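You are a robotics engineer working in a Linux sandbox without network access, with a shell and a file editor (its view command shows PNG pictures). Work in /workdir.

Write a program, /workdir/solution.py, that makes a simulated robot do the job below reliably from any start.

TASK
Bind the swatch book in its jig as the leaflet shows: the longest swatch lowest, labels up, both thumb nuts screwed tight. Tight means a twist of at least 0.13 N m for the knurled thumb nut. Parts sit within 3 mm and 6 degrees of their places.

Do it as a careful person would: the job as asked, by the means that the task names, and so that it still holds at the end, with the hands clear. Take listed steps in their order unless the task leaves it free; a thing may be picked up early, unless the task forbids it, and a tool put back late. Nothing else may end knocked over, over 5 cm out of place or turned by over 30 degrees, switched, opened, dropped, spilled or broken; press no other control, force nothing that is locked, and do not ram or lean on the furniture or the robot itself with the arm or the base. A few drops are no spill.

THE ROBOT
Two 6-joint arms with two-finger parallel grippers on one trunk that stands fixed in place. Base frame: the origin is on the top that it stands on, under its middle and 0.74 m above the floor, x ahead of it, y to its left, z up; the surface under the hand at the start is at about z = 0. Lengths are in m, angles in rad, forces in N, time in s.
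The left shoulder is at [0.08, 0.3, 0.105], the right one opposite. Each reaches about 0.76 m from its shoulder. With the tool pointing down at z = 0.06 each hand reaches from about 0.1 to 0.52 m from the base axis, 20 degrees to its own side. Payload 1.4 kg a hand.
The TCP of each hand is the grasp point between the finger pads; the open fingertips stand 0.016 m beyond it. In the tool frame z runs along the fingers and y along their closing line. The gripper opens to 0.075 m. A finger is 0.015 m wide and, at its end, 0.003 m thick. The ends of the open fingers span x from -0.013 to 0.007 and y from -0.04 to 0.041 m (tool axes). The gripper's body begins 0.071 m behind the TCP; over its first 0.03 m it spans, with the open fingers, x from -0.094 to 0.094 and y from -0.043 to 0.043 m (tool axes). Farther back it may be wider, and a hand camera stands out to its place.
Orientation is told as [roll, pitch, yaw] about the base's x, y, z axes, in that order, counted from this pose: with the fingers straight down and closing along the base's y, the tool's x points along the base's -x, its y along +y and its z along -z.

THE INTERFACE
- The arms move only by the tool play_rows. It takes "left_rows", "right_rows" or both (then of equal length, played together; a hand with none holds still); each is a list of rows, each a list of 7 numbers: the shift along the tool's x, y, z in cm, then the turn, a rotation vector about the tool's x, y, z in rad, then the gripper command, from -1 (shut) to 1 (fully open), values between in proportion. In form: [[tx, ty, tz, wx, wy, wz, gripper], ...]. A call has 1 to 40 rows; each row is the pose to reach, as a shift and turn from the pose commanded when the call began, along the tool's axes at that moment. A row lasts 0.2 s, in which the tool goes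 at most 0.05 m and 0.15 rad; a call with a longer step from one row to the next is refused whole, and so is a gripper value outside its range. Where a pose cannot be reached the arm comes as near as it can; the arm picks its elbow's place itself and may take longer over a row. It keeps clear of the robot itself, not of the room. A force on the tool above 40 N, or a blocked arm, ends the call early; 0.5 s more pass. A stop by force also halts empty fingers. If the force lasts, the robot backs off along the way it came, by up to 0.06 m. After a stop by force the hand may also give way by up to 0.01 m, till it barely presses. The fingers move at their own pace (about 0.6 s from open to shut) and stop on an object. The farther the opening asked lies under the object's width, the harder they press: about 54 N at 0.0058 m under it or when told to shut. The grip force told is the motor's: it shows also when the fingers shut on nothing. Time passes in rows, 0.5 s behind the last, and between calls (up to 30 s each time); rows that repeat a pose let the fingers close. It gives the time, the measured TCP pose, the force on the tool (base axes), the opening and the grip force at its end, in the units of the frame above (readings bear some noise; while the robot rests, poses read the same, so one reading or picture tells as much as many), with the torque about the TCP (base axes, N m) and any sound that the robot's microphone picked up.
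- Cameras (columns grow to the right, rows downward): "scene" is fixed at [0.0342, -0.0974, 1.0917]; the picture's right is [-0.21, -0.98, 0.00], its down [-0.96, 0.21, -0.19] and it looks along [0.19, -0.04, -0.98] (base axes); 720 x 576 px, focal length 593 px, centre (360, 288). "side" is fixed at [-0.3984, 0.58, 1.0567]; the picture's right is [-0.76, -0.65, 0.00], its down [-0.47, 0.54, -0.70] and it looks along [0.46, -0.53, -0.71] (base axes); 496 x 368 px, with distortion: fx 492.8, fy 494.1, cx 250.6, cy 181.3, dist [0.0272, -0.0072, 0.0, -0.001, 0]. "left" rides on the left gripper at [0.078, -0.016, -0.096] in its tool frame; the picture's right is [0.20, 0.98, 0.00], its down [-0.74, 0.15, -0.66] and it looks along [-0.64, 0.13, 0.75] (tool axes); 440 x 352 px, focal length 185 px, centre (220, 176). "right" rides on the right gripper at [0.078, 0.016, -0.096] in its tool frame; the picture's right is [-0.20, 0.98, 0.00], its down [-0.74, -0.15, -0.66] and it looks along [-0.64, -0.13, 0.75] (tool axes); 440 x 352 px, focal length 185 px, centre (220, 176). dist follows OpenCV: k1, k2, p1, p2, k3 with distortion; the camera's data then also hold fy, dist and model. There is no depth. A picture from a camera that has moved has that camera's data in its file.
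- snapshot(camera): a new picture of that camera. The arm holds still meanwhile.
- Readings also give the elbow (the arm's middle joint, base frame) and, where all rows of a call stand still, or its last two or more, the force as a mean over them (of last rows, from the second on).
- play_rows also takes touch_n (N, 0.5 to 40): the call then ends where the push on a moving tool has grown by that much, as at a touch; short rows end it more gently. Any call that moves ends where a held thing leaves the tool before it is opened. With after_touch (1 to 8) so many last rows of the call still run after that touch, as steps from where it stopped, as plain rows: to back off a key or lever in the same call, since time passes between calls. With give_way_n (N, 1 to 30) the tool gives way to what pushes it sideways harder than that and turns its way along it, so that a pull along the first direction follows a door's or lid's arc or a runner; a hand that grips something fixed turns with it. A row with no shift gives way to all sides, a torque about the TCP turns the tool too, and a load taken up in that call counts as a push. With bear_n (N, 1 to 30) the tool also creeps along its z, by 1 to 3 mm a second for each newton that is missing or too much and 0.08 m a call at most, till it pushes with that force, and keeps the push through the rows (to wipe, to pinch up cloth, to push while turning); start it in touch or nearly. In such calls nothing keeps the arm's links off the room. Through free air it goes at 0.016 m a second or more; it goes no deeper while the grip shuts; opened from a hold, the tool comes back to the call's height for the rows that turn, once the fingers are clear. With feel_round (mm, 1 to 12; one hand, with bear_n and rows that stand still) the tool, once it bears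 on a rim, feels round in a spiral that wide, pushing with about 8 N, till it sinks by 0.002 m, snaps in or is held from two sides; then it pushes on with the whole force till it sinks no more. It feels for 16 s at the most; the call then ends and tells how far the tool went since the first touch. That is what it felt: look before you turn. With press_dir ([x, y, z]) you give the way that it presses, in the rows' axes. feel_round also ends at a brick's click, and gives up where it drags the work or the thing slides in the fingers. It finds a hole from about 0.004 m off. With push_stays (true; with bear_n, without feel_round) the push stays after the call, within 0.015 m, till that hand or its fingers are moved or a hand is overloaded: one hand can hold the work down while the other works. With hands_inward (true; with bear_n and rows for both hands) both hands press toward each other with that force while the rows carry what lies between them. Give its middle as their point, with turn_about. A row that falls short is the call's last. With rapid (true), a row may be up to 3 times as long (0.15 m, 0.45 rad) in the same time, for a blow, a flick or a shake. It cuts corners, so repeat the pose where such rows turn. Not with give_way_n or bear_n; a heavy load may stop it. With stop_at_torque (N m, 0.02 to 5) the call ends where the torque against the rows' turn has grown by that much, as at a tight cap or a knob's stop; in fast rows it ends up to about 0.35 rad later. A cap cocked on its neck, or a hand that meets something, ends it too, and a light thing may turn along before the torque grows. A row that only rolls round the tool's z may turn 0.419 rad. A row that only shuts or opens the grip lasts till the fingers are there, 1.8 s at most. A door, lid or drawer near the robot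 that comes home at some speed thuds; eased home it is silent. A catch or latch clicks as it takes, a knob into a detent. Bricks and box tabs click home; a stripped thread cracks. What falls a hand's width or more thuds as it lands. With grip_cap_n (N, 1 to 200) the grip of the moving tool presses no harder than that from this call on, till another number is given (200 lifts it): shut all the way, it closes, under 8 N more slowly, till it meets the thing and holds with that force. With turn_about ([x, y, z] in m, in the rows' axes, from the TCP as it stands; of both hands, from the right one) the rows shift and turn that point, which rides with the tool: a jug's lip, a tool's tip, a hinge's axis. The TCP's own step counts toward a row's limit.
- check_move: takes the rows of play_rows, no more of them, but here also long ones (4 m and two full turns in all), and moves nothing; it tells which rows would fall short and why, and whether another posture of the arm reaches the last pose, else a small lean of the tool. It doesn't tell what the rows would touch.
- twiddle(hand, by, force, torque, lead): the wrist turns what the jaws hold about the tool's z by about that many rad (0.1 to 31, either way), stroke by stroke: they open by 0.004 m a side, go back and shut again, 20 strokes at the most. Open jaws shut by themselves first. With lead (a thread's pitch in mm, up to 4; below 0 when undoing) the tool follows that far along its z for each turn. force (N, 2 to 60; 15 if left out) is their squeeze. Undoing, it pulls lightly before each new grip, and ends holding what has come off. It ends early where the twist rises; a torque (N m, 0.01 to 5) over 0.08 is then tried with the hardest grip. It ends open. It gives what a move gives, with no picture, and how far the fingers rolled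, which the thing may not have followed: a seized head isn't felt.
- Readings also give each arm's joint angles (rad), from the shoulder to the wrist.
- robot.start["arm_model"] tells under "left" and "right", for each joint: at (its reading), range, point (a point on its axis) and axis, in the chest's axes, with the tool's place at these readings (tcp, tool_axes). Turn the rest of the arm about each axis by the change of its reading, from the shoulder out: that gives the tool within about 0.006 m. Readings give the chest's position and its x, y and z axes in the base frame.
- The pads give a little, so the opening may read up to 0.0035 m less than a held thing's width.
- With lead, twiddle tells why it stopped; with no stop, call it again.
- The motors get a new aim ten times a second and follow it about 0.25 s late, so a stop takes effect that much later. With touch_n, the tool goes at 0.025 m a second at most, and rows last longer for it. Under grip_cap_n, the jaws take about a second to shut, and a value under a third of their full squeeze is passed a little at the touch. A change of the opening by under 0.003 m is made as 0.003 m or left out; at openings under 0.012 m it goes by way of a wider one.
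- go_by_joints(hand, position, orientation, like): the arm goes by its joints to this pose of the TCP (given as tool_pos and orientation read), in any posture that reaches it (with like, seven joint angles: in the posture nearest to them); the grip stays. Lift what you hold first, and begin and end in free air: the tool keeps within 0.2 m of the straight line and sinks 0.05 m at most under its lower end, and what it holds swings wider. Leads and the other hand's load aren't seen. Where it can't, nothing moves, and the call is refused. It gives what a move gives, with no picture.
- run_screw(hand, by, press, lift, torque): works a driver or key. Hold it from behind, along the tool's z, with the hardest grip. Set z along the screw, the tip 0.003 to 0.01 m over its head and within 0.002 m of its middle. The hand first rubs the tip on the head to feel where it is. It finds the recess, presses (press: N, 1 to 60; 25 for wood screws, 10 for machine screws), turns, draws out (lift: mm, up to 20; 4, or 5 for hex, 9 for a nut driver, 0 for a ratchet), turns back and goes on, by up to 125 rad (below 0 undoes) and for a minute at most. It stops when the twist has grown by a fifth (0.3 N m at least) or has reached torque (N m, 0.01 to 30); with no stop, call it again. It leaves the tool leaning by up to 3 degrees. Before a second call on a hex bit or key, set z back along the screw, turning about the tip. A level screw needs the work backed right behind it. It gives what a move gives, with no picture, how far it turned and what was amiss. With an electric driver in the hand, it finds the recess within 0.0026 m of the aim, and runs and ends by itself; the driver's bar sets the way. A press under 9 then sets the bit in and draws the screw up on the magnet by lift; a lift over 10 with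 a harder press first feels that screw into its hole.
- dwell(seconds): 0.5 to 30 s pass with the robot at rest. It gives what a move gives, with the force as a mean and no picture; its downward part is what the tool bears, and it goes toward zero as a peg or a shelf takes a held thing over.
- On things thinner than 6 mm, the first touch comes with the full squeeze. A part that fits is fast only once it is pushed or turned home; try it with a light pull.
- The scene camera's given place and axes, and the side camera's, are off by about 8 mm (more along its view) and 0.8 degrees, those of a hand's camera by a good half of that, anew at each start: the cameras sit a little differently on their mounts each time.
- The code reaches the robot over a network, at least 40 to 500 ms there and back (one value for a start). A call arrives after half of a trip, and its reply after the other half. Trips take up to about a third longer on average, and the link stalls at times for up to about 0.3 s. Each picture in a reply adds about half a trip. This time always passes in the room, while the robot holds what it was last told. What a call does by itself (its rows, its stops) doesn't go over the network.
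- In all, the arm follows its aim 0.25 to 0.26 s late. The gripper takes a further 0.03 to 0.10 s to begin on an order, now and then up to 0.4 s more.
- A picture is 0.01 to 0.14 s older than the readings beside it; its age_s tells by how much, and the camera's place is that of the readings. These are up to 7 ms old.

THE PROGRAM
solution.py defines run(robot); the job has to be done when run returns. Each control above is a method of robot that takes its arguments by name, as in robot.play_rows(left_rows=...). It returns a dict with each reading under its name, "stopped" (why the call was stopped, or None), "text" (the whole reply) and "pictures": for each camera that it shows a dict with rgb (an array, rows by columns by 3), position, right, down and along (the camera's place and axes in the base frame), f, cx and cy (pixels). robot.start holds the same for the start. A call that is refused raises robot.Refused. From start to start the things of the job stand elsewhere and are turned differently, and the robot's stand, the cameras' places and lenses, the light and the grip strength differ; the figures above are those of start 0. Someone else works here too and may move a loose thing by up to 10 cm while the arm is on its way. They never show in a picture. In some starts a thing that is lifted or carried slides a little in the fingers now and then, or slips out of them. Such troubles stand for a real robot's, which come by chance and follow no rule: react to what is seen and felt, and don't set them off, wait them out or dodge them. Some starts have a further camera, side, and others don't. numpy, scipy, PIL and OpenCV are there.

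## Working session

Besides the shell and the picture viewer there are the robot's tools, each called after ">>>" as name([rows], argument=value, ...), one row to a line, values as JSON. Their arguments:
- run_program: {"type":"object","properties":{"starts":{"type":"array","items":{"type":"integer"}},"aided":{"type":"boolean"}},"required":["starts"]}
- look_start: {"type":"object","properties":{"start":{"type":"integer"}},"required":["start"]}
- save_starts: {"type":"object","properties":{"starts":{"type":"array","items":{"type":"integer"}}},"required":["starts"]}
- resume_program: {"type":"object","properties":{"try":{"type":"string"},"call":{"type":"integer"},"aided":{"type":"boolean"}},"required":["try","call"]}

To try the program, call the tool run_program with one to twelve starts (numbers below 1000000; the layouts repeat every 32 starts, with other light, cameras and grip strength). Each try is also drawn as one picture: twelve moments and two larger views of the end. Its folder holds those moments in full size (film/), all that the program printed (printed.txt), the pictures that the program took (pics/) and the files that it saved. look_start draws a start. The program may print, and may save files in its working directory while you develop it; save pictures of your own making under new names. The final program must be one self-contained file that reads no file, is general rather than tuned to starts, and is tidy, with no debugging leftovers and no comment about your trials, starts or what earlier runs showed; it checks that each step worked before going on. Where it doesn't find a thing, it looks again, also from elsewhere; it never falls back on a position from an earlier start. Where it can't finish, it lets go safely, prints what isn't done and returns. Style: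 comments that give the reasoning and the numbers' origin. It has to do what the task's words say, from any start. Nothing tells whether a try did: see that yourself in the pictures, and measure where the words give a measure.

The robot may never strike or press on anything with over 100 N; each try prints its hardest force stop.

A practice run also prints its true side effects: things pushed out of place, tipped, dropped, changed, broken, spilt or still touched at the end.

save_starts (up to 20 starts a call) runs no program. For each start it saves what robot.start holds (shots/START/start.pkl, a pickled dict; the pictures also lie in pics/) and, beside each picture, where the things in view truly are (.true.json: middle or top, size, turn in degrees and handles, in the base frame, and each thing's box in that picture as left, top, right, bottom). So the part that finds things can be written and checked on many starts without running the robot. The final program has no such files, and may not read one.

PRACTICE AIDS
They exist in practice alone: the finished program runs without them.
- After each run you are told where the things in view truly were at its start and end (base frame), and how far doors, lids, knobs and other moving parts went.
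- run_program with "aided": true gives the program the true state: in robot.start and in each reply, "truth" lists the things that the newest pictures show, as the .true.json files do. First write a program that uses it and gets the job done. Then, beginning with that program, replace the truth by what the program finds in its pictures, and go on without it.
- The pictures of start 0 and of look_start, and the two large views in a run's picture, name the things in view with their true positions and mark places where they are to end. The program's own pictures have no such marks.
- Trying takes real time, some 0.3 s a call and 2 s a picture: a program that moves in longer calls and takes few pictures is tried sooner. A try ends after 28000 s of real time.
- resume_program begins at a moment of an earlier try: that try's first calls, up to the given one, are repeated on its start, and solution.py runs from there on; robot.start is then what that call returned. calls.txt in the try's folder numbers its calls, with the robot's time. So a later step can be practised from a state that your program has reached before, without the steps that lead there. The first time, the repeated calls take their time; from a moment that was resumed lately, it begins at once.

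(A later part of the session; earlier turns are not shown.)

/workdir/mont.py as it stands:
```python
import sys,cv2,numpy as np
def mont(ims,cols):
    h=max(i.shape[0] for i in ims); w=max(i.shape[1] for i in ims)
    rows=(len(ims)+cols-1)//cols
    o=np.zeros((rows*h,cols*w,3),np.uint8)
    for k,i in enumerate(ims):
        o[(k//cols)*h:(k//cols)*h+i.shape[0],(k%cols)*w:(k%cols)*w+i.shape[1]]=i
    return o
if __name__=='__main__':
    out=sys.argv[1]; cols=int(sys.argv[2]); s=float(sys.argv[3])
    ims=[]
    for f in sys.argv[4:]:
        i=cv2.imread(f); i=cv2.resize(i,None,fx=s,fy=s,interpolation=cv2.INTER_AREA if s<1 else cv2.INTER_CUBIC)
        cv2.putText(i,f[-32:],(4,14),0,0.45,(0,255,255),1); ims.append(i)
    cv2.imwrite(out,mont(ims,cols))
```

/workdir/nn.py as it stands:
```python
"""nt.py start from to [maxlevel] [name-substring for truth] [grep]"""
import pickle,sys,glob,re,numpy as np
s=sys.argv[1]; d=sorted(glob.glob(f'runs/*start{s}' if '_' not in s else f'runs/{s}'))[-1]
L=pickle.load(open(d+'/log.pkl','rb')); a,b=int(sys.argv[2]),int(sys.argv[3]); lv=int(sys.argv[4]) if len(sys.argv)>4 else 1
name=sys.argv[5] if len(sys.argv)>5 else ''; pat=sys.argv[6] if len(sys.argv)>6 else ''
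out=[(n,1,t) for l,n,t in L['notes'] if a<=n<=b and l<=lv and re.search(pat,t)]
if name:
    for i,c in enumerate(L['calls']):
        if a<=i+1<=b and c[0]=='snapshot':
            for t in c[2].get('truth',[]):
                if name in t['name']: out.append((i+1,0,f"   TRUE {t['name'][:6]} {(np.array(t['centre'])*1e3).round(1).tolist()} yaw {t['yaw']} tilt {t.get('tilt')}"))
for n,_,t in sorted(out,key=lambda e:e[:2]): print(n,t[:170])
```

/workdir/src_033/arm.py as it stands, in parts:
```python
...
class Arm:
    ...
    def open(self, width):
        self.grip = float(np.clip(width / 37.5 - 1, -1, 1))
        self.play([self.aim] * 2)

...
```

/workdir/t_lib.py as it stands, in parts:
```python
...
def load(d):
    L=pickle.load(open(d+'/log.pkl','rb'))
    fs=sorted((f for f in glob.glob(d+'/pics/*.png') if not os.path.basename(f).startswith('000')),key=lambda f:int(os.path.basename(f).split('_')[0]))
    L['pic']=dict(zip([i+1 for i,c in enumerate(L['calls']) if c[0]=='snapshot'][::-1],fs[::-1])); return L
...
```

```bash
cd /workdir && sed -n 390,770p src/job.py
```

```text
        spot = flat((part.x0 + part.x1) / 2, 0, part.thick)
        spot[:2, 3] += (way @ lies[:3, :2]) / DRAG * max(part.half - 14, 0)
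        fingers, options = gripper_points(4), []
        for arm in self.arms:
            for G, cost in grasps(NUTS[0]):
                G = raised(G, NUTS[0].reach_below)
                T = flat(*(lies @ spot)[:3, 3]) @ G
                qs = [arm.solve(moved(T, np.r_[shift, 0, 0, 0]), 1) for shift in ([0, 0, 25], [0, 0, -8], way - [0, 0, 8])]
                if all(self.room.allows(arm, q, fingers) for q in qs) and not self.world.in_the_way(part, apply(T, fingers)):
                    options.append((cost + max(map(strain, qs)), arm, G))
        if not options:
            self.hindered.clear()
            self.world.miss(part)
            raise Trouble(f'the {part.name} is out of reach')
        _, arm, G = min(options, key=lambda option: option[0])
        note('DRAG', part.name, arm.name, way, level=0)  # dev

        def goal():
            return flat(*(self.belief[part.name] @ spot)[:3, 3])

        self.travel(arm, self.reach(arm, goal() @ G))
        arm.open(opening_for(part))
        self.world.see_lying(arm, part)
        arm.open(4)
        self.approach(arm, goal, lambda: inv(G), np.zeros((1, 3)), (20, 8), lambda: None, 2.5)
        self.sink(arm, goal(), inv(G), 8)
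        before = arm.tool()
        arm.follow(np.array([self.reach(arm, moved(before, np.r_[share * way[:2], -8, 0, 0, 0])) for share in np.linspace(0, 1, 14)]))
        note('  dragged', difference(arm.tool(), before)[:3], arm.reply[arm.name + '_ft_force'])  # dev
        arm.go(arm.q, 1.0, True)
        self.world.miss(part)
        self.belief.mean[part.name] = moved(self.belief[part.name], np.r_[way, 0, 0, 0])
        self.hindered.clear()
        self.failed.clear()
        self.survey(part.upright)

    def look_at_held(self, arm):
        view = arm.view()
        if not self.world.see_held(arm, view):
            raise Trouble(f'the {arm.held.name} is not to be seen in the fingers')
        return view

    def let_go(self, arm):
        """Eases the arm first, so that it does not spring when the part is free."""
        part, arm.held = arm.held, None
        self.fallen, self.belief.mean[part.name] = part, arm.tool() @ self.belief['held']
        self.world.lose(part)
        arm.go(arm.q, 1.0, True)
        arm.open(opening_for(part))

    def lay_down(self, arm, spot, standing):
        part = arm.held
        self.travel(arm, self.reach(arm, spot @ standing @ inv(self.belief['held'])))
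        self.world.see_held(arm, arm.view())
        frame = self.belief['held'] @ inv(standing)
        q = self.reach(arm, spot @ inv(frame))
        gap = 6 + min(2.5 * arm.doubt(q), 15)
        arm.go(arm.sunk(q, -gap), 0.6)
        for depth in np.arange(4 - gap, gap + 8, 4):
            if self.sink(arm, spot, frame, depth) > 3.5:
                break
        T = arm.tool() @ frame
        note('  laid', T[:3, 3], 'depth', depth)  # dev
        self.let_go(arm)
        self.belief.restart(part.name, pose(spot[:3, :3], (*T[:2, 3], spot[2, 3])), sigmas(5, 0.5, 0.005, 0.05) * part.freedom)
        self.fallen = None
        # A part that has toppled has to be found anew.
        if standing[2, 2] == 1:
            self.world.lying.append(part if part.tip else part.upright)
            if spot[2, 3] == 0 and not part.tip:
                self.world.strays.remove(part)

    # ------------------------------------------------------------------------------------------ onto the posts
    def look_at_book(self, arm, T):
        """A held part hides the posts. So the empty hand measures them from the pose in which it will bring the part."""
        arm.go(arm.sunk(self.reach(arm, self.book() @ T), -8), 0.6)
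        self.rehearsed = arm, T
        return arm.view()

    def look_from_above(self, arm, T):
        self.travel(arm, self.reach(arm, self.book() @ T))
        arm.open(75)
        return arm.view()

    def rehearse(self, arm, T):
        if self.rehearsed[0] is not arm or np.abs(difference(T, self.rehearsed[1]) / sigmas(8, 8, 0.05, 0.1)).max() > 1:
            self.world.see_book(arm, self.look_from_above(arm, T))
            self.world.see_book(arm, self.look_at_book(arm, T))

    def over_book(self, arm, place, gap):
        def look():
            self.world.see_book(arm, self.look_at_held(arm))

        self.approach(arm, lambda: self.book() @ place, lambda: self.belief['held'], arm.held.guides, (gap,), look, 0.35)

    def in_book(self, arm):
        """The held part's pose in the book's frame."""
        return inv(self.book()) @ arm.tool() @ self.belief['held']

    def enter(self, arm, place):
        """Gets the held part over the posts' tips, or the board into the jig. Where it lands on top, it tries beside."""
        def inside():
            x, y, z = apply(self.in_book(arm), arm.held.guides).mean(0) - apply(place, arm.held.guides).mean(0)
            note('  enter', *peck, 'depth', -z, 'at', difference(self.in_book(arm), place) * [1, 1, 1, 100, 100, 100], 'F', arm.reply[arm.name + '_ft_force'])  # dev
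            # A card pressed on the tips reads up to 3 mm deep, and the board with one end on a fence up to 4 mm.
            return -z > 4.7 and hypot(x, y) < 6

        gap = 8 if arm.held is BOARD else 6.5
        self.travel(arm, self.reach(arm, self.book() @ place @ inv(self.belief['held'])))
        for peck in PECKS:
            # As the hand bears down, its wrist gives way by half a millimetre.
            self.over_book(arm, flat(peck[0] + 0.5, peck[1], 0) @ place, gap)
            for push in (7, 10.5):
                self.sink(arm, self.book() @ place, self.belief['held'], push)
                if arm.held is BOARD or not inside():
                    arm.shake()
                if inside():
                    break
            self.look_at_held(arm)
            # It may still creep in while the picture is taken.
            arm.play([arm.aim])
            if inside():
                return
            note('MISS', arm.held.name, *peck, level=0)  # dev
            self.sink(arm, self.book() @ place, self.belief['held'], -gap)
        raise Trouble(f'the {arm.held.name} does not go in')

    def put_in(self, arm, place):
        part = arm.held
        self.enter(arm, place)
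        # The fingertips reach below the part, so it drops the last 2 or 3 mm.
        held = self.belief['held']
        end = self.world.level() + max(-apply(inv(held), FINGER)[:, 2].min(), 0) + 1
        self.straight(arm, self.book() @ flat(0, 0, end) @ inv(held), 0.4)
        note('PUT', part.name, difference(self.in_book(arm), flat(0, 0, end)) * [1, 1, 1, 100, 100, 100], level=0)  # dev
        self.let_go(arm)
        self.straight(arm, raised(arm.tool(), 12), 0.5)
        if not self.accept(arm, self.look_at_book(arm, place @ inv(held)), part):
            raise Trouble(f'the {part.name} is not to be seen in its place')

    def accept(self, arm, view, part):
        """Counts the part as bound if the hand sees it in its place."""
        if not self.world.see_in_place(arm, view, part):
            return False
        self.world.bound.append(part)
        self.fallen = None
        # Each part that goes on may shift the board within the jig's play.
        self.belief.restart('book', BOOK_IN_JIG, sigmas(0.6, 0.1, 0.0005, 0.004))
        self.world.see_book(arm, view)
        return True

    # ------------------------------------------------------------------------------------------ the nuts
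    def swing(self, arm, nut, T, back=False, pitch=0.0):
        """Readings that take the tool from T round the nut's post to the end of its stroke, or back to its start."""
        first, last = self.sweep(arm, nut)
        axis, middle = self.book() @ flat(*self.world.post(nut), 0), (first + last) / 2
        angle = (first if back else last) - middle - wrap(turn_of(inv(axis) @ T) - middle)
        return np.array([self.reach(arm, axis @ flat(0, 0, pitch * turn / (2 * pi), turn) @ inv(axis) @ T)
                         for turn in np.linspace(0, angle, int(abs(angle) / 0.1) + 4)])

    def stroke(self, arm, nut):
        """Turns the gripped nut through one stroke, bearing on it by 4 mm; tells the twist at three halts.

        The tool lies 44 mm beside the wrist's axis, so all six joints take part."""
        path, twists = self.swing(arm, nut, raised(arm.tool(), -4), pitch=PITCH), []
        for rows in np.array_split(np.arange(len(path) - 1), 3):
            arm.follow(path[rows[0]:rows[-1] + 2])
            twists.append(arm.reply[arm.name + '_wrist_torque'][2])
        self.turned += max(self.span(arm, nut), 0.5)
        note('  stroke', twists, arm.opening, arm.reply[arm.name + '_grasp_force'], (inv(self.book() @ flat(*self.world.post(nut), 0)) @ arm.tool() @ inv(UPRIGHT))[:3, 3])  # dev
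        return twists

    def start_nut(self, arm, place):
        """Sets the nut on its post and turns it till the thread has taken.

        The tip enters it by only 2 mm, about as much as heights err by. So the nut first touches the tip with its
        rim, and then has to come to rest lower than that."""
        def set_down(x, y):
            self.over_book(arm, flat(x, y, 0) @ place, 6.5)
            self.sink(arm, self.book() @ place, self.belief['held'], 7)

        def resting():
            self.look_at_held(arm)
            arm.play([arm.aim])
            return arm.q, arm.lean, inv(self.belief[arm.mount]) @ self.belief['held']

        def height(q, lean, seen):
            return (arm.tool(q, lean) @ self.belief[arm.mount] @ seen)[2, 3]

        nut, tool = arm.held, place @ inv(self.belief['held'])
        self.travel(arm, self.reach(arm, self.book() @ tool))
        set_down(*6.5 * tool[:2, 1])
        on_top = resting()
        note('  on top', difference(self.in_book(arm), place)[:3])  # dev
        for peck in PECKS:
            self.sink(arm, self.book() @ place, self.belief['held'], -6.5)
            set_down(*peck)
            note('  set', difference(self.in_book(arm), place)[:3])  # dev
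            arm.shake()
            depth = height(*on_top) - height(*resting())
            note('PUT' if depth > 0.75 else 'MISS', nut.name, *peck, depth, difference(self.in_book(arm), place)[:3], level=0)  # dev
            if depth > 0.75 and hypot(*difference(self.in_book(arm), place)[:2]) < 5:
                arm.shut(LIGHT_GRIP)
                self.turned = 0.0
                self.free_twists = self.stroke(arm, nut)
                self.let_go(arm)
                self.world.bound.append(nut)
                self.fallen = None
                return
        self.sink(arm, self.book() @ place, self.belief['held'], -6.5)
        raise Trouble(f'the {nut.name} does not go on its post')

    def round_nut(self, arm, nut, end):
        """The tool's pose round the nut at the start (0) or the end (1) of a stroke. The pads are taller than the
        nut's whole travel, so one height serves all the way down."""
        return self.book() @ flat(*self.world.post(nut), self.world.level() + 0.5, self.sweep(arm, nut)[end]) @ UPRIGHT

    def grip_on_post(self, nut, force):
        """Takes a new grip at the start of a stroke; gives the arm, or None if the fingers find no nut there."""
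        arm = max(self.arms, key=lambda arm: self.span(arm, nut) - 1.5 * bool(arm.parked))
        if np.abs(difference(arm.tool(), self.round_nut(arm, nut, 1)) / sigmas(8, 10, 0.2, 0.4)).max() > 1:
            self.world.see_book(arm, self.look_from_above(arm, inv(self.book()) @ self.round_nut(arm, nut, 1)))
            arm.open(opening_for(nut) + 3)
            self.straight(arm, self.round_nut(arm, nut, 1), 0.5)
        arm.follow(self.swing(arm, nut, self.round_nut(arm, nut, 1), back=True))
        self.world.see_book(arm, arm.view())
        for _ in range(3):
            if np.abs(difference(arm.tool(), self.round_nut(arm, nut, 0))[:3]).max() > 1.5:
                arm.go(self.reach(arm, self.round_nut(arm, nut, 0)), 0.6)
        arm.shut(force)
        return arm if holds(arm, nut) else None

    def tighten(self, nut):
        """Runs the nut down with a light grip, then turns on with a firm one till the twist is there twice in a row."""
        down = 2 * pi * (POST_TOP - LEAD_IN - self.world.level()) / PITCH
        arm, twists = None, [0, 0]
        while self.turned < 3 * down:
            firm = self.turned > 0.85 * down
            arm = self.grip_on_post(nut, FIRM_GRIP if firm else LIGHT_GRIP)
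            if arm is None:
                break
            readings = self.stroke(arm, nut)
            # What the wrist reads while the nut runs free is its own friction.
            if firm:
                twists.append(max(readings) - np.median(self.free_twists))
            else:
                self.free_twists += readings
            note('TURN', nut.name, 'turned', self.turned, 'firm', firm, 'twist', max(readings) - np.median(self.free_twists), level=0)  # dev
            arm.go(arm.q, 1.0, True)
            arm.open(opening_for(nut) + 3)
            # The readings scatter by 0.04 N m, so a twist nearer the mark has to be there more often.
            if min(twists[-2:]) > TIGHT + 0.08 or min(twists[-5:]) > TIGHT + 0.03:
                self.tight.append(nut)
                return
        self.world.bound.remove(nut)
        self.fallen = nut if arm is None else None
        raise Trouble(f'the {nut.name} is not on its thread')

    # ------------------------------------------------------------------------------------------ the steps
    def advance(self, wanted):
        """One pick and place towards binding a part: it goes into the book or nearer, or something goes aside."""
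        world, self.sweeps = self.world, {}
        if wanted in world.bound:
            return self.tighten(wanted)
        if wanted not in world.lying and wanted is self.fallen and self.came_home(wanted):
            return None
        # A part whose place is unknown may lie in the jig or on the wanted one.
        for part in [wanted] + world.strays:
            if part not in world.lying + world.bound:
                self.survey(part)
        part = world.as_it_lies(world.lies_on(wanted) or world.lies_on(JIG) or wanted)
        if part is STRIP and part in self.hindered:
            part = STRIP.by_ends()
        options = self.pickings(part)
        if options and options[0].obstacle in world.lying:
            part = options[0].obstacle
            options = self.pickings(part)
        if not options or self.hindered.count(part) >= (1 if options[0].obstacle else 2) + (part == STRIP):
            return self.drag(part)
        if part is not wanted or not options[0].direct:
            return self.put_aside(part, options)
        arm, G = options[0].arm, options[0].grasp
        note('PICK', part.name, arm.name, 'cost', options[0][0], 'G', G[0, 3], np.degrees(asin(-G[0, 2])), 'flip', G[0, 0] > 0, level=0)  # dev
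        place = self.binding(arm, part, G)[1]
        if part in NUTS:
            # Looks from both ends of the stroke teach the wrist's errors, which would make the hand wobble.
            self.rehearse(arm, flat(*place[:3, 3], self.sweep(arm, part)[1]) @ UPRIGHT)
            self.sweeps = {}
            place = flat(*place[:3, 3], self.sweep(arm, part)[0] - turn_of(G))
        self.rehearse(arm, place @ G)
        self.pick(part, options[0])
        return (self.start_nut if part in NUTS else self.put_in)(arm, place)

    def came_home(self, part):
        """What has left the hand over the book may have come to its place all the same. For a nut the fingers feel."""
        arm, T = self.rehearsed
        if part not in NUTS:
            return arm is not None and self.accept(arm, self.look_from_above(arm, T), part)
        if self.grip_on_post(part, LIGHT_GRIP):
            self.world.bound.append(part)
            self.turned = 0.0
        self.empty_hands()
        return part in self.world.bound

    def put_aside(self, part, options):
        """Lays the part down on the bare table. If it lies the wrong way up and the grasp allows, it is tipped over."""
        self.survey(part)
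        for way in options[:8]:
            standing = stance(part, way.grasp) if part.tip and way.direct else np.eye(4)
            if (spot := self.free_spot(way.arm, part, way.grasp, standing)) is not None:
                G = way.grasp; note('PICK', part.name, way.arm.name, 'cost', way.cost, 'G', G[0, 3], np.degrees(acos(-G[2, 2])), 'slant', way.slant[2, 2] < 1, 'tip', standing[2, 2] < 1, 'spot', np.r_[spot[:2, 3], yaw_of(spot)], level=0)  # dev
                self.pick(part, way)
                self.lay_down(way.arm, spot, standing)
                self.failed.clear()
                return
        self.give_up(part, f'there is no room to lay down the {part.name}')

    def empty_hands(self):
        """After a trouble, a part that is still held and not yet on the posts goes back to where it came from."""
        for arm in self.arms:
            with suppress(Trouble):
                if arm.held:
                    arm.shut(CARRY_GRIP)
                    x, y, z = self.in_book(arm)[:3, 3] - [*(self.world.post(arm.held) if arm.held in NUTS else (0, 0)), 0]
                    if holds(arm, arm.held) and (hypot(x, y) > 5 or z > (FENCE if arm.held is BOARD else POST_TOP)):
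                        self.lay_down(arm, self.origin, np.eye(4))
            with suppress(Trouble):
                if arm.held:
                    self.let_go(arm)
                elif arm.grip < -0.9:
                    arm.open(arm.opening + 15)

    def prepare(self):
        for arm in self.arms:
            # At the start the hand looks at the table, which sets its camera's white balance.
            View(self.robot.start['pictures'][arm.name], arm.greys)
        for arm in self.arms:
            self.park(arm)
            arm.find_fingers()

    def done(self, part):
        return part in (self.tight if part in NUTS else self.world.bound)

    def work(self):
        """Does the steps in the leaflet's order; returns the last trouble if one can't be done."""
        for part in [BOARD] + STACK + NUTS:
            if not self.done(part): checkpoint(self, part)  # dev
            troubles = []
            for _ in range(40):
                if self.done(part) or len(troubles) == 20:
                    break
                try:
                    self.advance(part)
                except Trouble as trouble:
                    note('TROUBLE', trouble, level=0)  # dev
                    troubles.append(trouble)
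                    self.empty_hands()
                    checkpoint(self, f't{len(CALLS)}')  # dev
            if not self.done(part):
                return troubles[-1] if troubles else f'the {part.name} cannot be brought to the book'
            self.failed.clear()
        return None


def run(robot):
    job = Job(robot)
    with suppress(Trouble):
        job.prepare()
    trouble = job.work()
    for arm in job.arms:
        with suppress(Trouble):
            job.park(arm)
    if trouble:
        left = ', '.join(part.name for part in [BOARD] + STACK + NUTS if not job.done(part))
        print(f'Not finished, because {trouble}. Still to be bound or tightened: {left}.')
    else:
        print('The book is bound, and both thumb nuts are tight.')
```

```bash
cd /workdir && python vm.py 033_start1029:574,578 z2 raw; python nn.py 033_start1029 530 600 1 strip | head -80; cat vm.py | head -60
```

```text
531    TRUE bindin [400.0, -210.0, 14.0] yaw -90.0 tilt 0
531   find binding strip score 0.79 0.77 agree 0.54 0.55 off [2.4 -0.63 -2.6 -0.18 1.56 -0.33]
531   trim [-0.27 -0.01 -0.27 -0.07] h 11.5
533   down, short -1.61
534   shut 17.3 21.3
535    TRUE bindin [400.0, -210.0, 14.0] yaw -90.0 tilt 0
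535   find binding strip score 0.72 0.69 agree 0.83 0.49 off [1.40 -0.19 -1.41 -0.18 1.23 0.16]
535   held [-1.80 -0.05 12.6] [-0.35 1.16 -0.11] 3.2
538 SHORT right 0.19 t: 981.5
left_tool_pos: [-0.2086, 0.5748, 0.1572]
left_orientation: [-0.005, -0.201, 2.354]
left_ft_force: [0.2, 0.6, 0.3]
left_wrist_torque: [-0.02, 
539 TROUBLE the right arm was stopped: stopped in row 9 (right hand): the held thing left the tool; the commanded pose is now the measured one
545    TRUE bindin [391.0, -108.0, 14.0] yaw 136.0 tilt 180
545   find binding strip score 0.32 0.31 agree 0.18 0.15 off [-0.04 -0.62 -0.35 0.28 1.41 0.56]
545   in place binding strip off [99.0 99.0 99.0 9900.0 9900.0 9900.0]
549    TRUE bindin [391.0, -108.0, 14.0] yaw 136.0 tilt 180
549 scene scene binding strip 0.73 [385.0 -107.7 7.0] 0.82
549 PICK binding strip right cost 2.6 G 0.00 -0.00 flip False
555    TRUE bindin [391.0, -108.0, 14.0] yaw 136.0 tilt 180
555   find binding strip score 0.79 0.77 agree 0.86 0.92 off [2.1 1.59 2.2 -1.39 -6.3 0.25]
555   find binding strip score 0.79 0.77 agree 0.92 0.84 off [1.69 1.39 2.7 -9.8 -4.7 -0.10]
557    TRUE bindin [391.0, -108.0, 14.0] yaw 136.0 tilt 180
557   find binding strip score 0.79 0.76 agree 0.61 0.61 off [0.54 -0.54 -0.39 -0.13 -1.07 0.58]
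557   find binding strip score 0.79 0.76 agree 0.69 0.72 off [2.6 -0.85 -3.9 4.3 -5.5 0.61]
559    TRUE bindin [391.0, -108.0, 14.0] yaw 136.0 tilt 180
559   find binding strip score 0.77 0.74 agree 0.61 0.53 off [1.51 -0.07 -2.1 -3.5 -1.80 -0.02]
559   find binding strip score 0.77 0.74 agree 0.81 0.76 off [2.4 -0.42 -3.2 -8.2 -3.1 -0.37]
559   trim [-1.95 2.7 -1.95 3.0] h 13.0
560   trim [0.54 -0.56 0.54 -0.23] h 13.1
561    TRUE bindin [391.0, -108.0, 14.0] yaw 136.0 tilt 180
561   find binding strip score 0.77 0.72 agree 0.81 0.75 off [0.92 0.43 -0.22 -0.31 -0.60 0.24]
561   find binding strip score 0.77 0.72 agree 0.79 0.57 off [1.25 0.25 -0.35 -8.0 -1.75 -0.31]
561   trim [0.31 -0.88 0.31 -0.55] h 12.8
563   down, short 3.0
564   shut 17.3 21.7
565    TRUE bindin [392.0, -104.0, 12.0] yaw 133.0 tilt 159
565   find binding strip score 0.75 0.74 agree 0.44 0.58 off [-6.0 -0.36 -0.79 0.04 -0.86 -0.02]
565   slid 48.4
565   held [7.7 -0.33 17.9] [4.5 0.12 -0.04] 4.5
567 SHORT right 0.03 t: 1045.5
left_tool_pos: [-0.2089, 0.5746, 0.1575]
left_orientation: [-0.005, -0.201, 2.354]
left_ft_force: [0.7, -0.5, 0.7]
left_wrist_torque: [-0.02
568 TROUBLE the right arm was stopped: stopped in row 5 (right hand): the held thing left the tool; the commanded pose is now the measured one
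574    TRUE bindin [408.0, -104.0, 13.0] yaw 77.0 tilt 90
574   find binding strip score 0.32 0.31 agree 0.19 0.11 off [-0.50 -0.23 -0.23 -0.25 -0.55 -0.23]
574   in place binding strip off [99.0 99.0 99.0 9900.0 9900.0 9900.0]
578    TRUE bindin [408.0, -104.0, 13.0] yaw 77.0 tilt 90
578 scene scene binding strip 0.63 [289.4 10.4 54.1] 1.83
578 PICK binding strip right cost 25.3 G 0.00 -0.00 flip False
584    TRUE bindin [408.0, -104.0, 13.0] yaw 77.0 tilt 90
584   find binding strip score 0.69 0.40 agree 0.15 0.25 off [5.0 -45.8 14.2 2.7 34.6 -32.8]
584   find binding strip score 0.69 0.66 agree 0.15 0.49 off [-21.1 3.3 -21.7 -17.5 36.6 -15.5]
584 TROUBLE the binding strip is not where it was
587    TRUE bindin [408.0, -104.0, 13.0] yaw 77.0 tilt 90
587   find binding strip score 0.33 0.32 agree 0.15 0.18 off [-1.09 0.13 -1.86 -0.59 2.0 -2.8]
587   in place binding strip off [99.0 99.0 99.0 9900.0 9900.0 9900.0]
591    TRUE bindin [408.0, -104.0, 13.0] yaw 77.0 tilt 90
591 scene scene binding strip 0.67 [272.8 -11.9 54.1] 2.8
591 PICK binding strip right cost 0.22 G 0.00 -0.00 flip False
597    TRUE bindin [408.0, -104.0, 13.0] yaw 77.0 tilt 90
597   find binding strip score 0.65 0.51 agree 0.35 0.48 off [1.67 11.9 9.3 21.0 1.58 20.7]
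597   find binding strip score 0.72 0.44 agree 0.42 0.68 off [15.5 13.7 3.3 11.0 30.7 31.8]
597 TROUBLE the binding strip is not where it was
600    TRUE bindin [408.0, -104.0, 13.0] yaw 77.0 tilt 90
600   find binding strip score 0.33 0.31 agree 0.16 0.12 off [-0.84 -0.38 -0.28 -0.52 -0.89 -0.79]
600   in place binding strip off [99.0 99.0 99.0 9900.0 9900.0 9900.0]
"""vm.py run:call,call run:call ... [z2] [c(..)] [n4] [raw]"""
import sys,subprocess,cv2
from mont import mont
opts=[a for a in sys.argv[1:] if ':' not in a]; ims=[]
cols=int(next((a[1:] for a in opts if a[0]=='n'),4))
for a in sys.argv[1:]:
    if ':' in a:
        r,cs=a.split(':')
        import glob
        r=sorted(glob.glob(f'runs/*start{r}'))[-1][5:] if '_' not in r else r
        for c in cs.split(','):
            sys.argv_backup=sys.argv; g={'__name__':'x'}; old=sys.argv; sys.argv=['vw.py',r,c]+opts
            exec(open('vw.py').read(),g); sys.argv=old; im=g['ims'][0]; cv2.putText(im,r.split('start')[1],(3,30),0,.5,(0,255,255),2); ims.append(im)
cv2.imwrite('v/a.png',mont(ims,min(cols,len(ims))))
```

View /workdir/v/a.png

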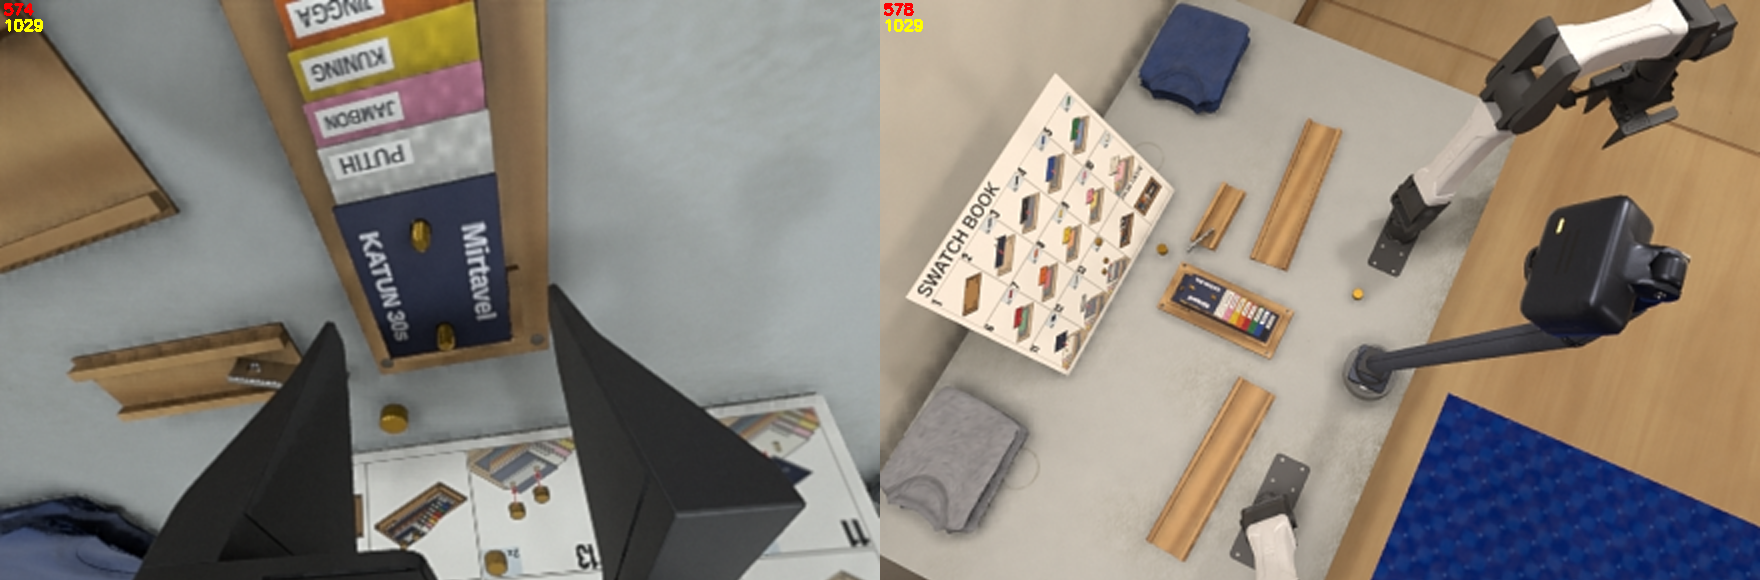

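```bash
cd /workdir && cat nn.py; cat t_lib.py; ls runs | wc -l; ls runs/033_start1029 | head; cat > t_drops.py <<'EOF'
import glob,pickle,collections,sys
cnt=collections.Counter()
for f in sorted(glob.glob('runs/*/log.pkl')):
    try: L=pickle.load(open(f,'rb'))
    except Exception as e: continue
    seen=collections.defaultdict(set)
    for n,(name,kw,rep) in enumerate(L['calls']):
        tr=rep.get('truth') or []
        if isinstance(tr,dict): tr=[v for vs in tr.values() for v in (vs if isinstance(vs,list) else [vs])]
        for t in tr:
            if not isinstance(t,dict): continue
            nm=t.get('name','')
            if ('strip' in nm or 'header' in nm or 'swatch' in nm or 'board' in nm) and 50<t.get('tilt',0)<130 and name=='snapshot' and kw.get('camera')=='scene':
                seen[nm].add((t.get('tilt'),tuple(t.get('middle',t.get('top',[])))))
    if seen: print(f,{k:sorted(v)[:3] for k,v in seen.items()})
EOF
timeout 550 python t_drops.py
```

```text
"""nt.py start from to [maxlevel] [name-substring for truth] [grep]"""
import pickle,sys,glob,re,numpy as np
s=sys.argv[1]; d=sorted(glob.glob(f'runs/*start{s}' if '_' not in s else f'runs/{s}'))[-1]
L=pickle.load(open(d+'/log.pkl','rb')); a,b=int(sys.argv[2]),int(sys.argv[3]); lv=int(sys.argv[4]) if len(sys.argv)>4 else 1
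name=sys.argv[5] if len(sys.argv)>5 else ''; pat=sys.argv[6] if len(sys.argv)>6 else ''
out=[(n,1,t) for l,n,t in L['notes'] if a<=n<=b and l<=lv and re.search(pat,t)]
if name:
    for i,c in enumerate(L['calls']):
        if a<=i+1<=b and c[0]=='snapshot':
            for t in c[2].get('truth',[]):
                if name in t['name']: out.append((i+1,0,f"   TRUE {t['name'][:6]} {(np.array(t['centre'])*1e3).round(1).tolist()} yaw {t['yaw']} tilt {t.get('tilt')}"))
for n,_,t in sorted(out,key=lambda e:e[:2]): print(n,t[:170])
import pickle,sys,glob,re,os,numpy as np,cv2,build
exec(build.source())
np.set_printoptions(precision=2,suppress=True,linewidth=200)
def load(d):
    L=pickle.load(open(d+'/log.pkl','rb'))
    fs=sorted((f for f in glob.glob(d+'/pics/*.png') if not os.path.basename(f).startswith('000')),key=lambda f:int(os.path.basename(f).split('_')[0]))
    L['pic']=dict(zip([i+1 for i,c in enumerate(L['calls']) if c[0]=='snapshot'][::-1],fs[::-1])); return L
def picture(L,n):
    c=L['calls'][n-1]; p=dict(c[2]['pictures'][c[1]['camera']]); p['rgb']=cv2.imread(L['pic'][n])[...,::-1]; return p
def run_of(s): return sorted(glob.glob(f'/workdir/runs/*start{s}' if '_' not in str(s) else f'/workdir/runs/{s}'))[-1]
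def nums(t): return np.array([float(x) for x in re.findall(r'-?\d+\.?\d*',t)])

def greys(L,d,cam):
    G=L.setdefault('greys',{}).setdefault(cam,[])
    if not G:
        import json
        f=glob.glob(f'{d}/pics/000*{cam}*.png')
        if f:
            p=json.load(open(f[0][:-4]+'.json')); p['rgb']=cv2.imread(f[0])[...,::-1]; View(p,G)
        else:
            for n in sorted(L['pic'])[2:]:
                if L['calls'][n-1][1]['camera']==cam:
                    try: View(picture(L,n),G); break
                    except IndexError: pass
    return G
116
calls.txt
film
film.png
log.pkl
notes.txt
pics
printed.txt
solution.pyTraceback (most recent call last):
  File "/workdir/t_drops.py", line 7, in <module>
    for n,(name,kw,rep) in enumerate(L['calls']):
                                     ~^^^^^^^^^
TypeError: list indices must be integers or slices, not str
```

```bash
cd /workdir && for d in runs/02[4-9]_* runs/03*; do [ -f $d/notes.txt ] && awk -v d=$d '/ PICK /{p=$4" "$5} /held thing left/&&/TROUBLE/{print p}' $d/notes.txt; done | sort | uniq -c; ls -d runs/02[4-9]_* runs/03* | wc -l
```

```text
      3 back board
      6 binding strip
      3 black swatch
      5 first thumb
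      1 green swatch
      2 header card
      1 orange swatch
      1 red swatch
      3 second thumb
      3 white swatch
49
```

```bash
cd /workdir && cat > t_drops.py <<'EOF'
import glob,pickle,collections,sys
for f in sorted(glob.glob('runs/*/log.pkl')):
    try: L=pickle.load(open(f,'rb')); L['calls']
    except Exception as e: continue
    seen=collections.defaultdict(set)
    for n,(name,kw,rep) in enumerate(L['calls']):
        for t in rep.get('truth') or []:
            nm=t.get('name','')
            if 'nut' not in nm and 30<(t.get('tilt') or 0)<150 and name=='snapshot' and kw.get('camera')=='scene':
                seen[nm].add((t.get('tilt'),tuple(t['centre'])))
    if seen: print(f,{k:sorted(v)[:3] for k,v in seen.items()})
EOF
timeout 550 python t_drops.py; python vm.py 033_start1029:578 z8 "c(230,300,200,270)" raw; cp v/a.png v/b.png; grep -c . runs/033_start1029/notes.txt;  python nn.py 033_start1029 600 900 0 | head -60
```

```text
runs/020_start76/log.pkl {'header card': [(32, (0.354, -0.053, 0.016))]}
runs/033_start1029/log.pkl {'binding strip': [(90, (0.408, -0.104, 0.013))]}
1319
604 PICK binding strip right cost 0.95 G 0.00 -0.00 flip False
610 TROUBLE the binding strip is not where it was
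618 PICK binding strip left cost 28.4 G 0.00 0.00 slant False tip False spot [340.0 160.0 0.79]
624 TROUBLE there is no room for the fingers beside the binding strip
628 PICK binding strip left cost 0.24 G -0.00 10.0 slant False tip False spot [340.0 140.0 0.00]
646 TROUBLE the fingers missed the binding strip
652 PICK binding strip left cost 0.70 G -0.00 10.0 slant False tip False spot [340.0 140.0 0.00]
658 TROUBLE the binding strip is not where it was
672 PICK binding strip left cost 1.62 G 0.00 0.00 slant False tip False spot [340.0 140.0 0.00]
693 TROUBLE the fingers missed the binding strip
699 TROUBLE the binding strip is out of reach
709 PICK binding strip right cost 3.6 G -2.1 -10.0 flip False
722 TROUBLE the right arm cannot take up the pose
722 PICK binding strip right cost 4.0 G 0.00 -0.00 flip False
734 TROUBLE the binding strip is not where it was
768 PICK binding strip left cost 3.6 G 4.1 20.0 slant False tip False spot [340.0 160.0 -2.4]
774 TROUBLE the binding strip is not where it was
789 PICK binding strip left cost 0.17 G 0.00 -0.00 flip False
803 TROUBLE the binding strip is not where it was
811 PICK binding strip left cost 3.0 G -4.1 -20.0 flip False
825 TROUBLE the binding strip is not where it was
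834 PICK binding strip left cost 3.2 G 2.1 10.0 slant False tip False spot [340.0 160.0 -2.4]
840 TROUBLE the binding strip is not where it was
848 PICK binding strip left cost 0.46 G -2.1 -10.0 flip False
862 TROUBLE the binding strip is not where it was
873 PICK binding strip left cost 3.9 G 4.1 20.0 slant False tip False spot [340.0 160.0 -2.4]
879 TROUBLE the binding strip is not where it was
887 PICK binding strip left cost 3.2 G 0.00 -0.00 flip False
```

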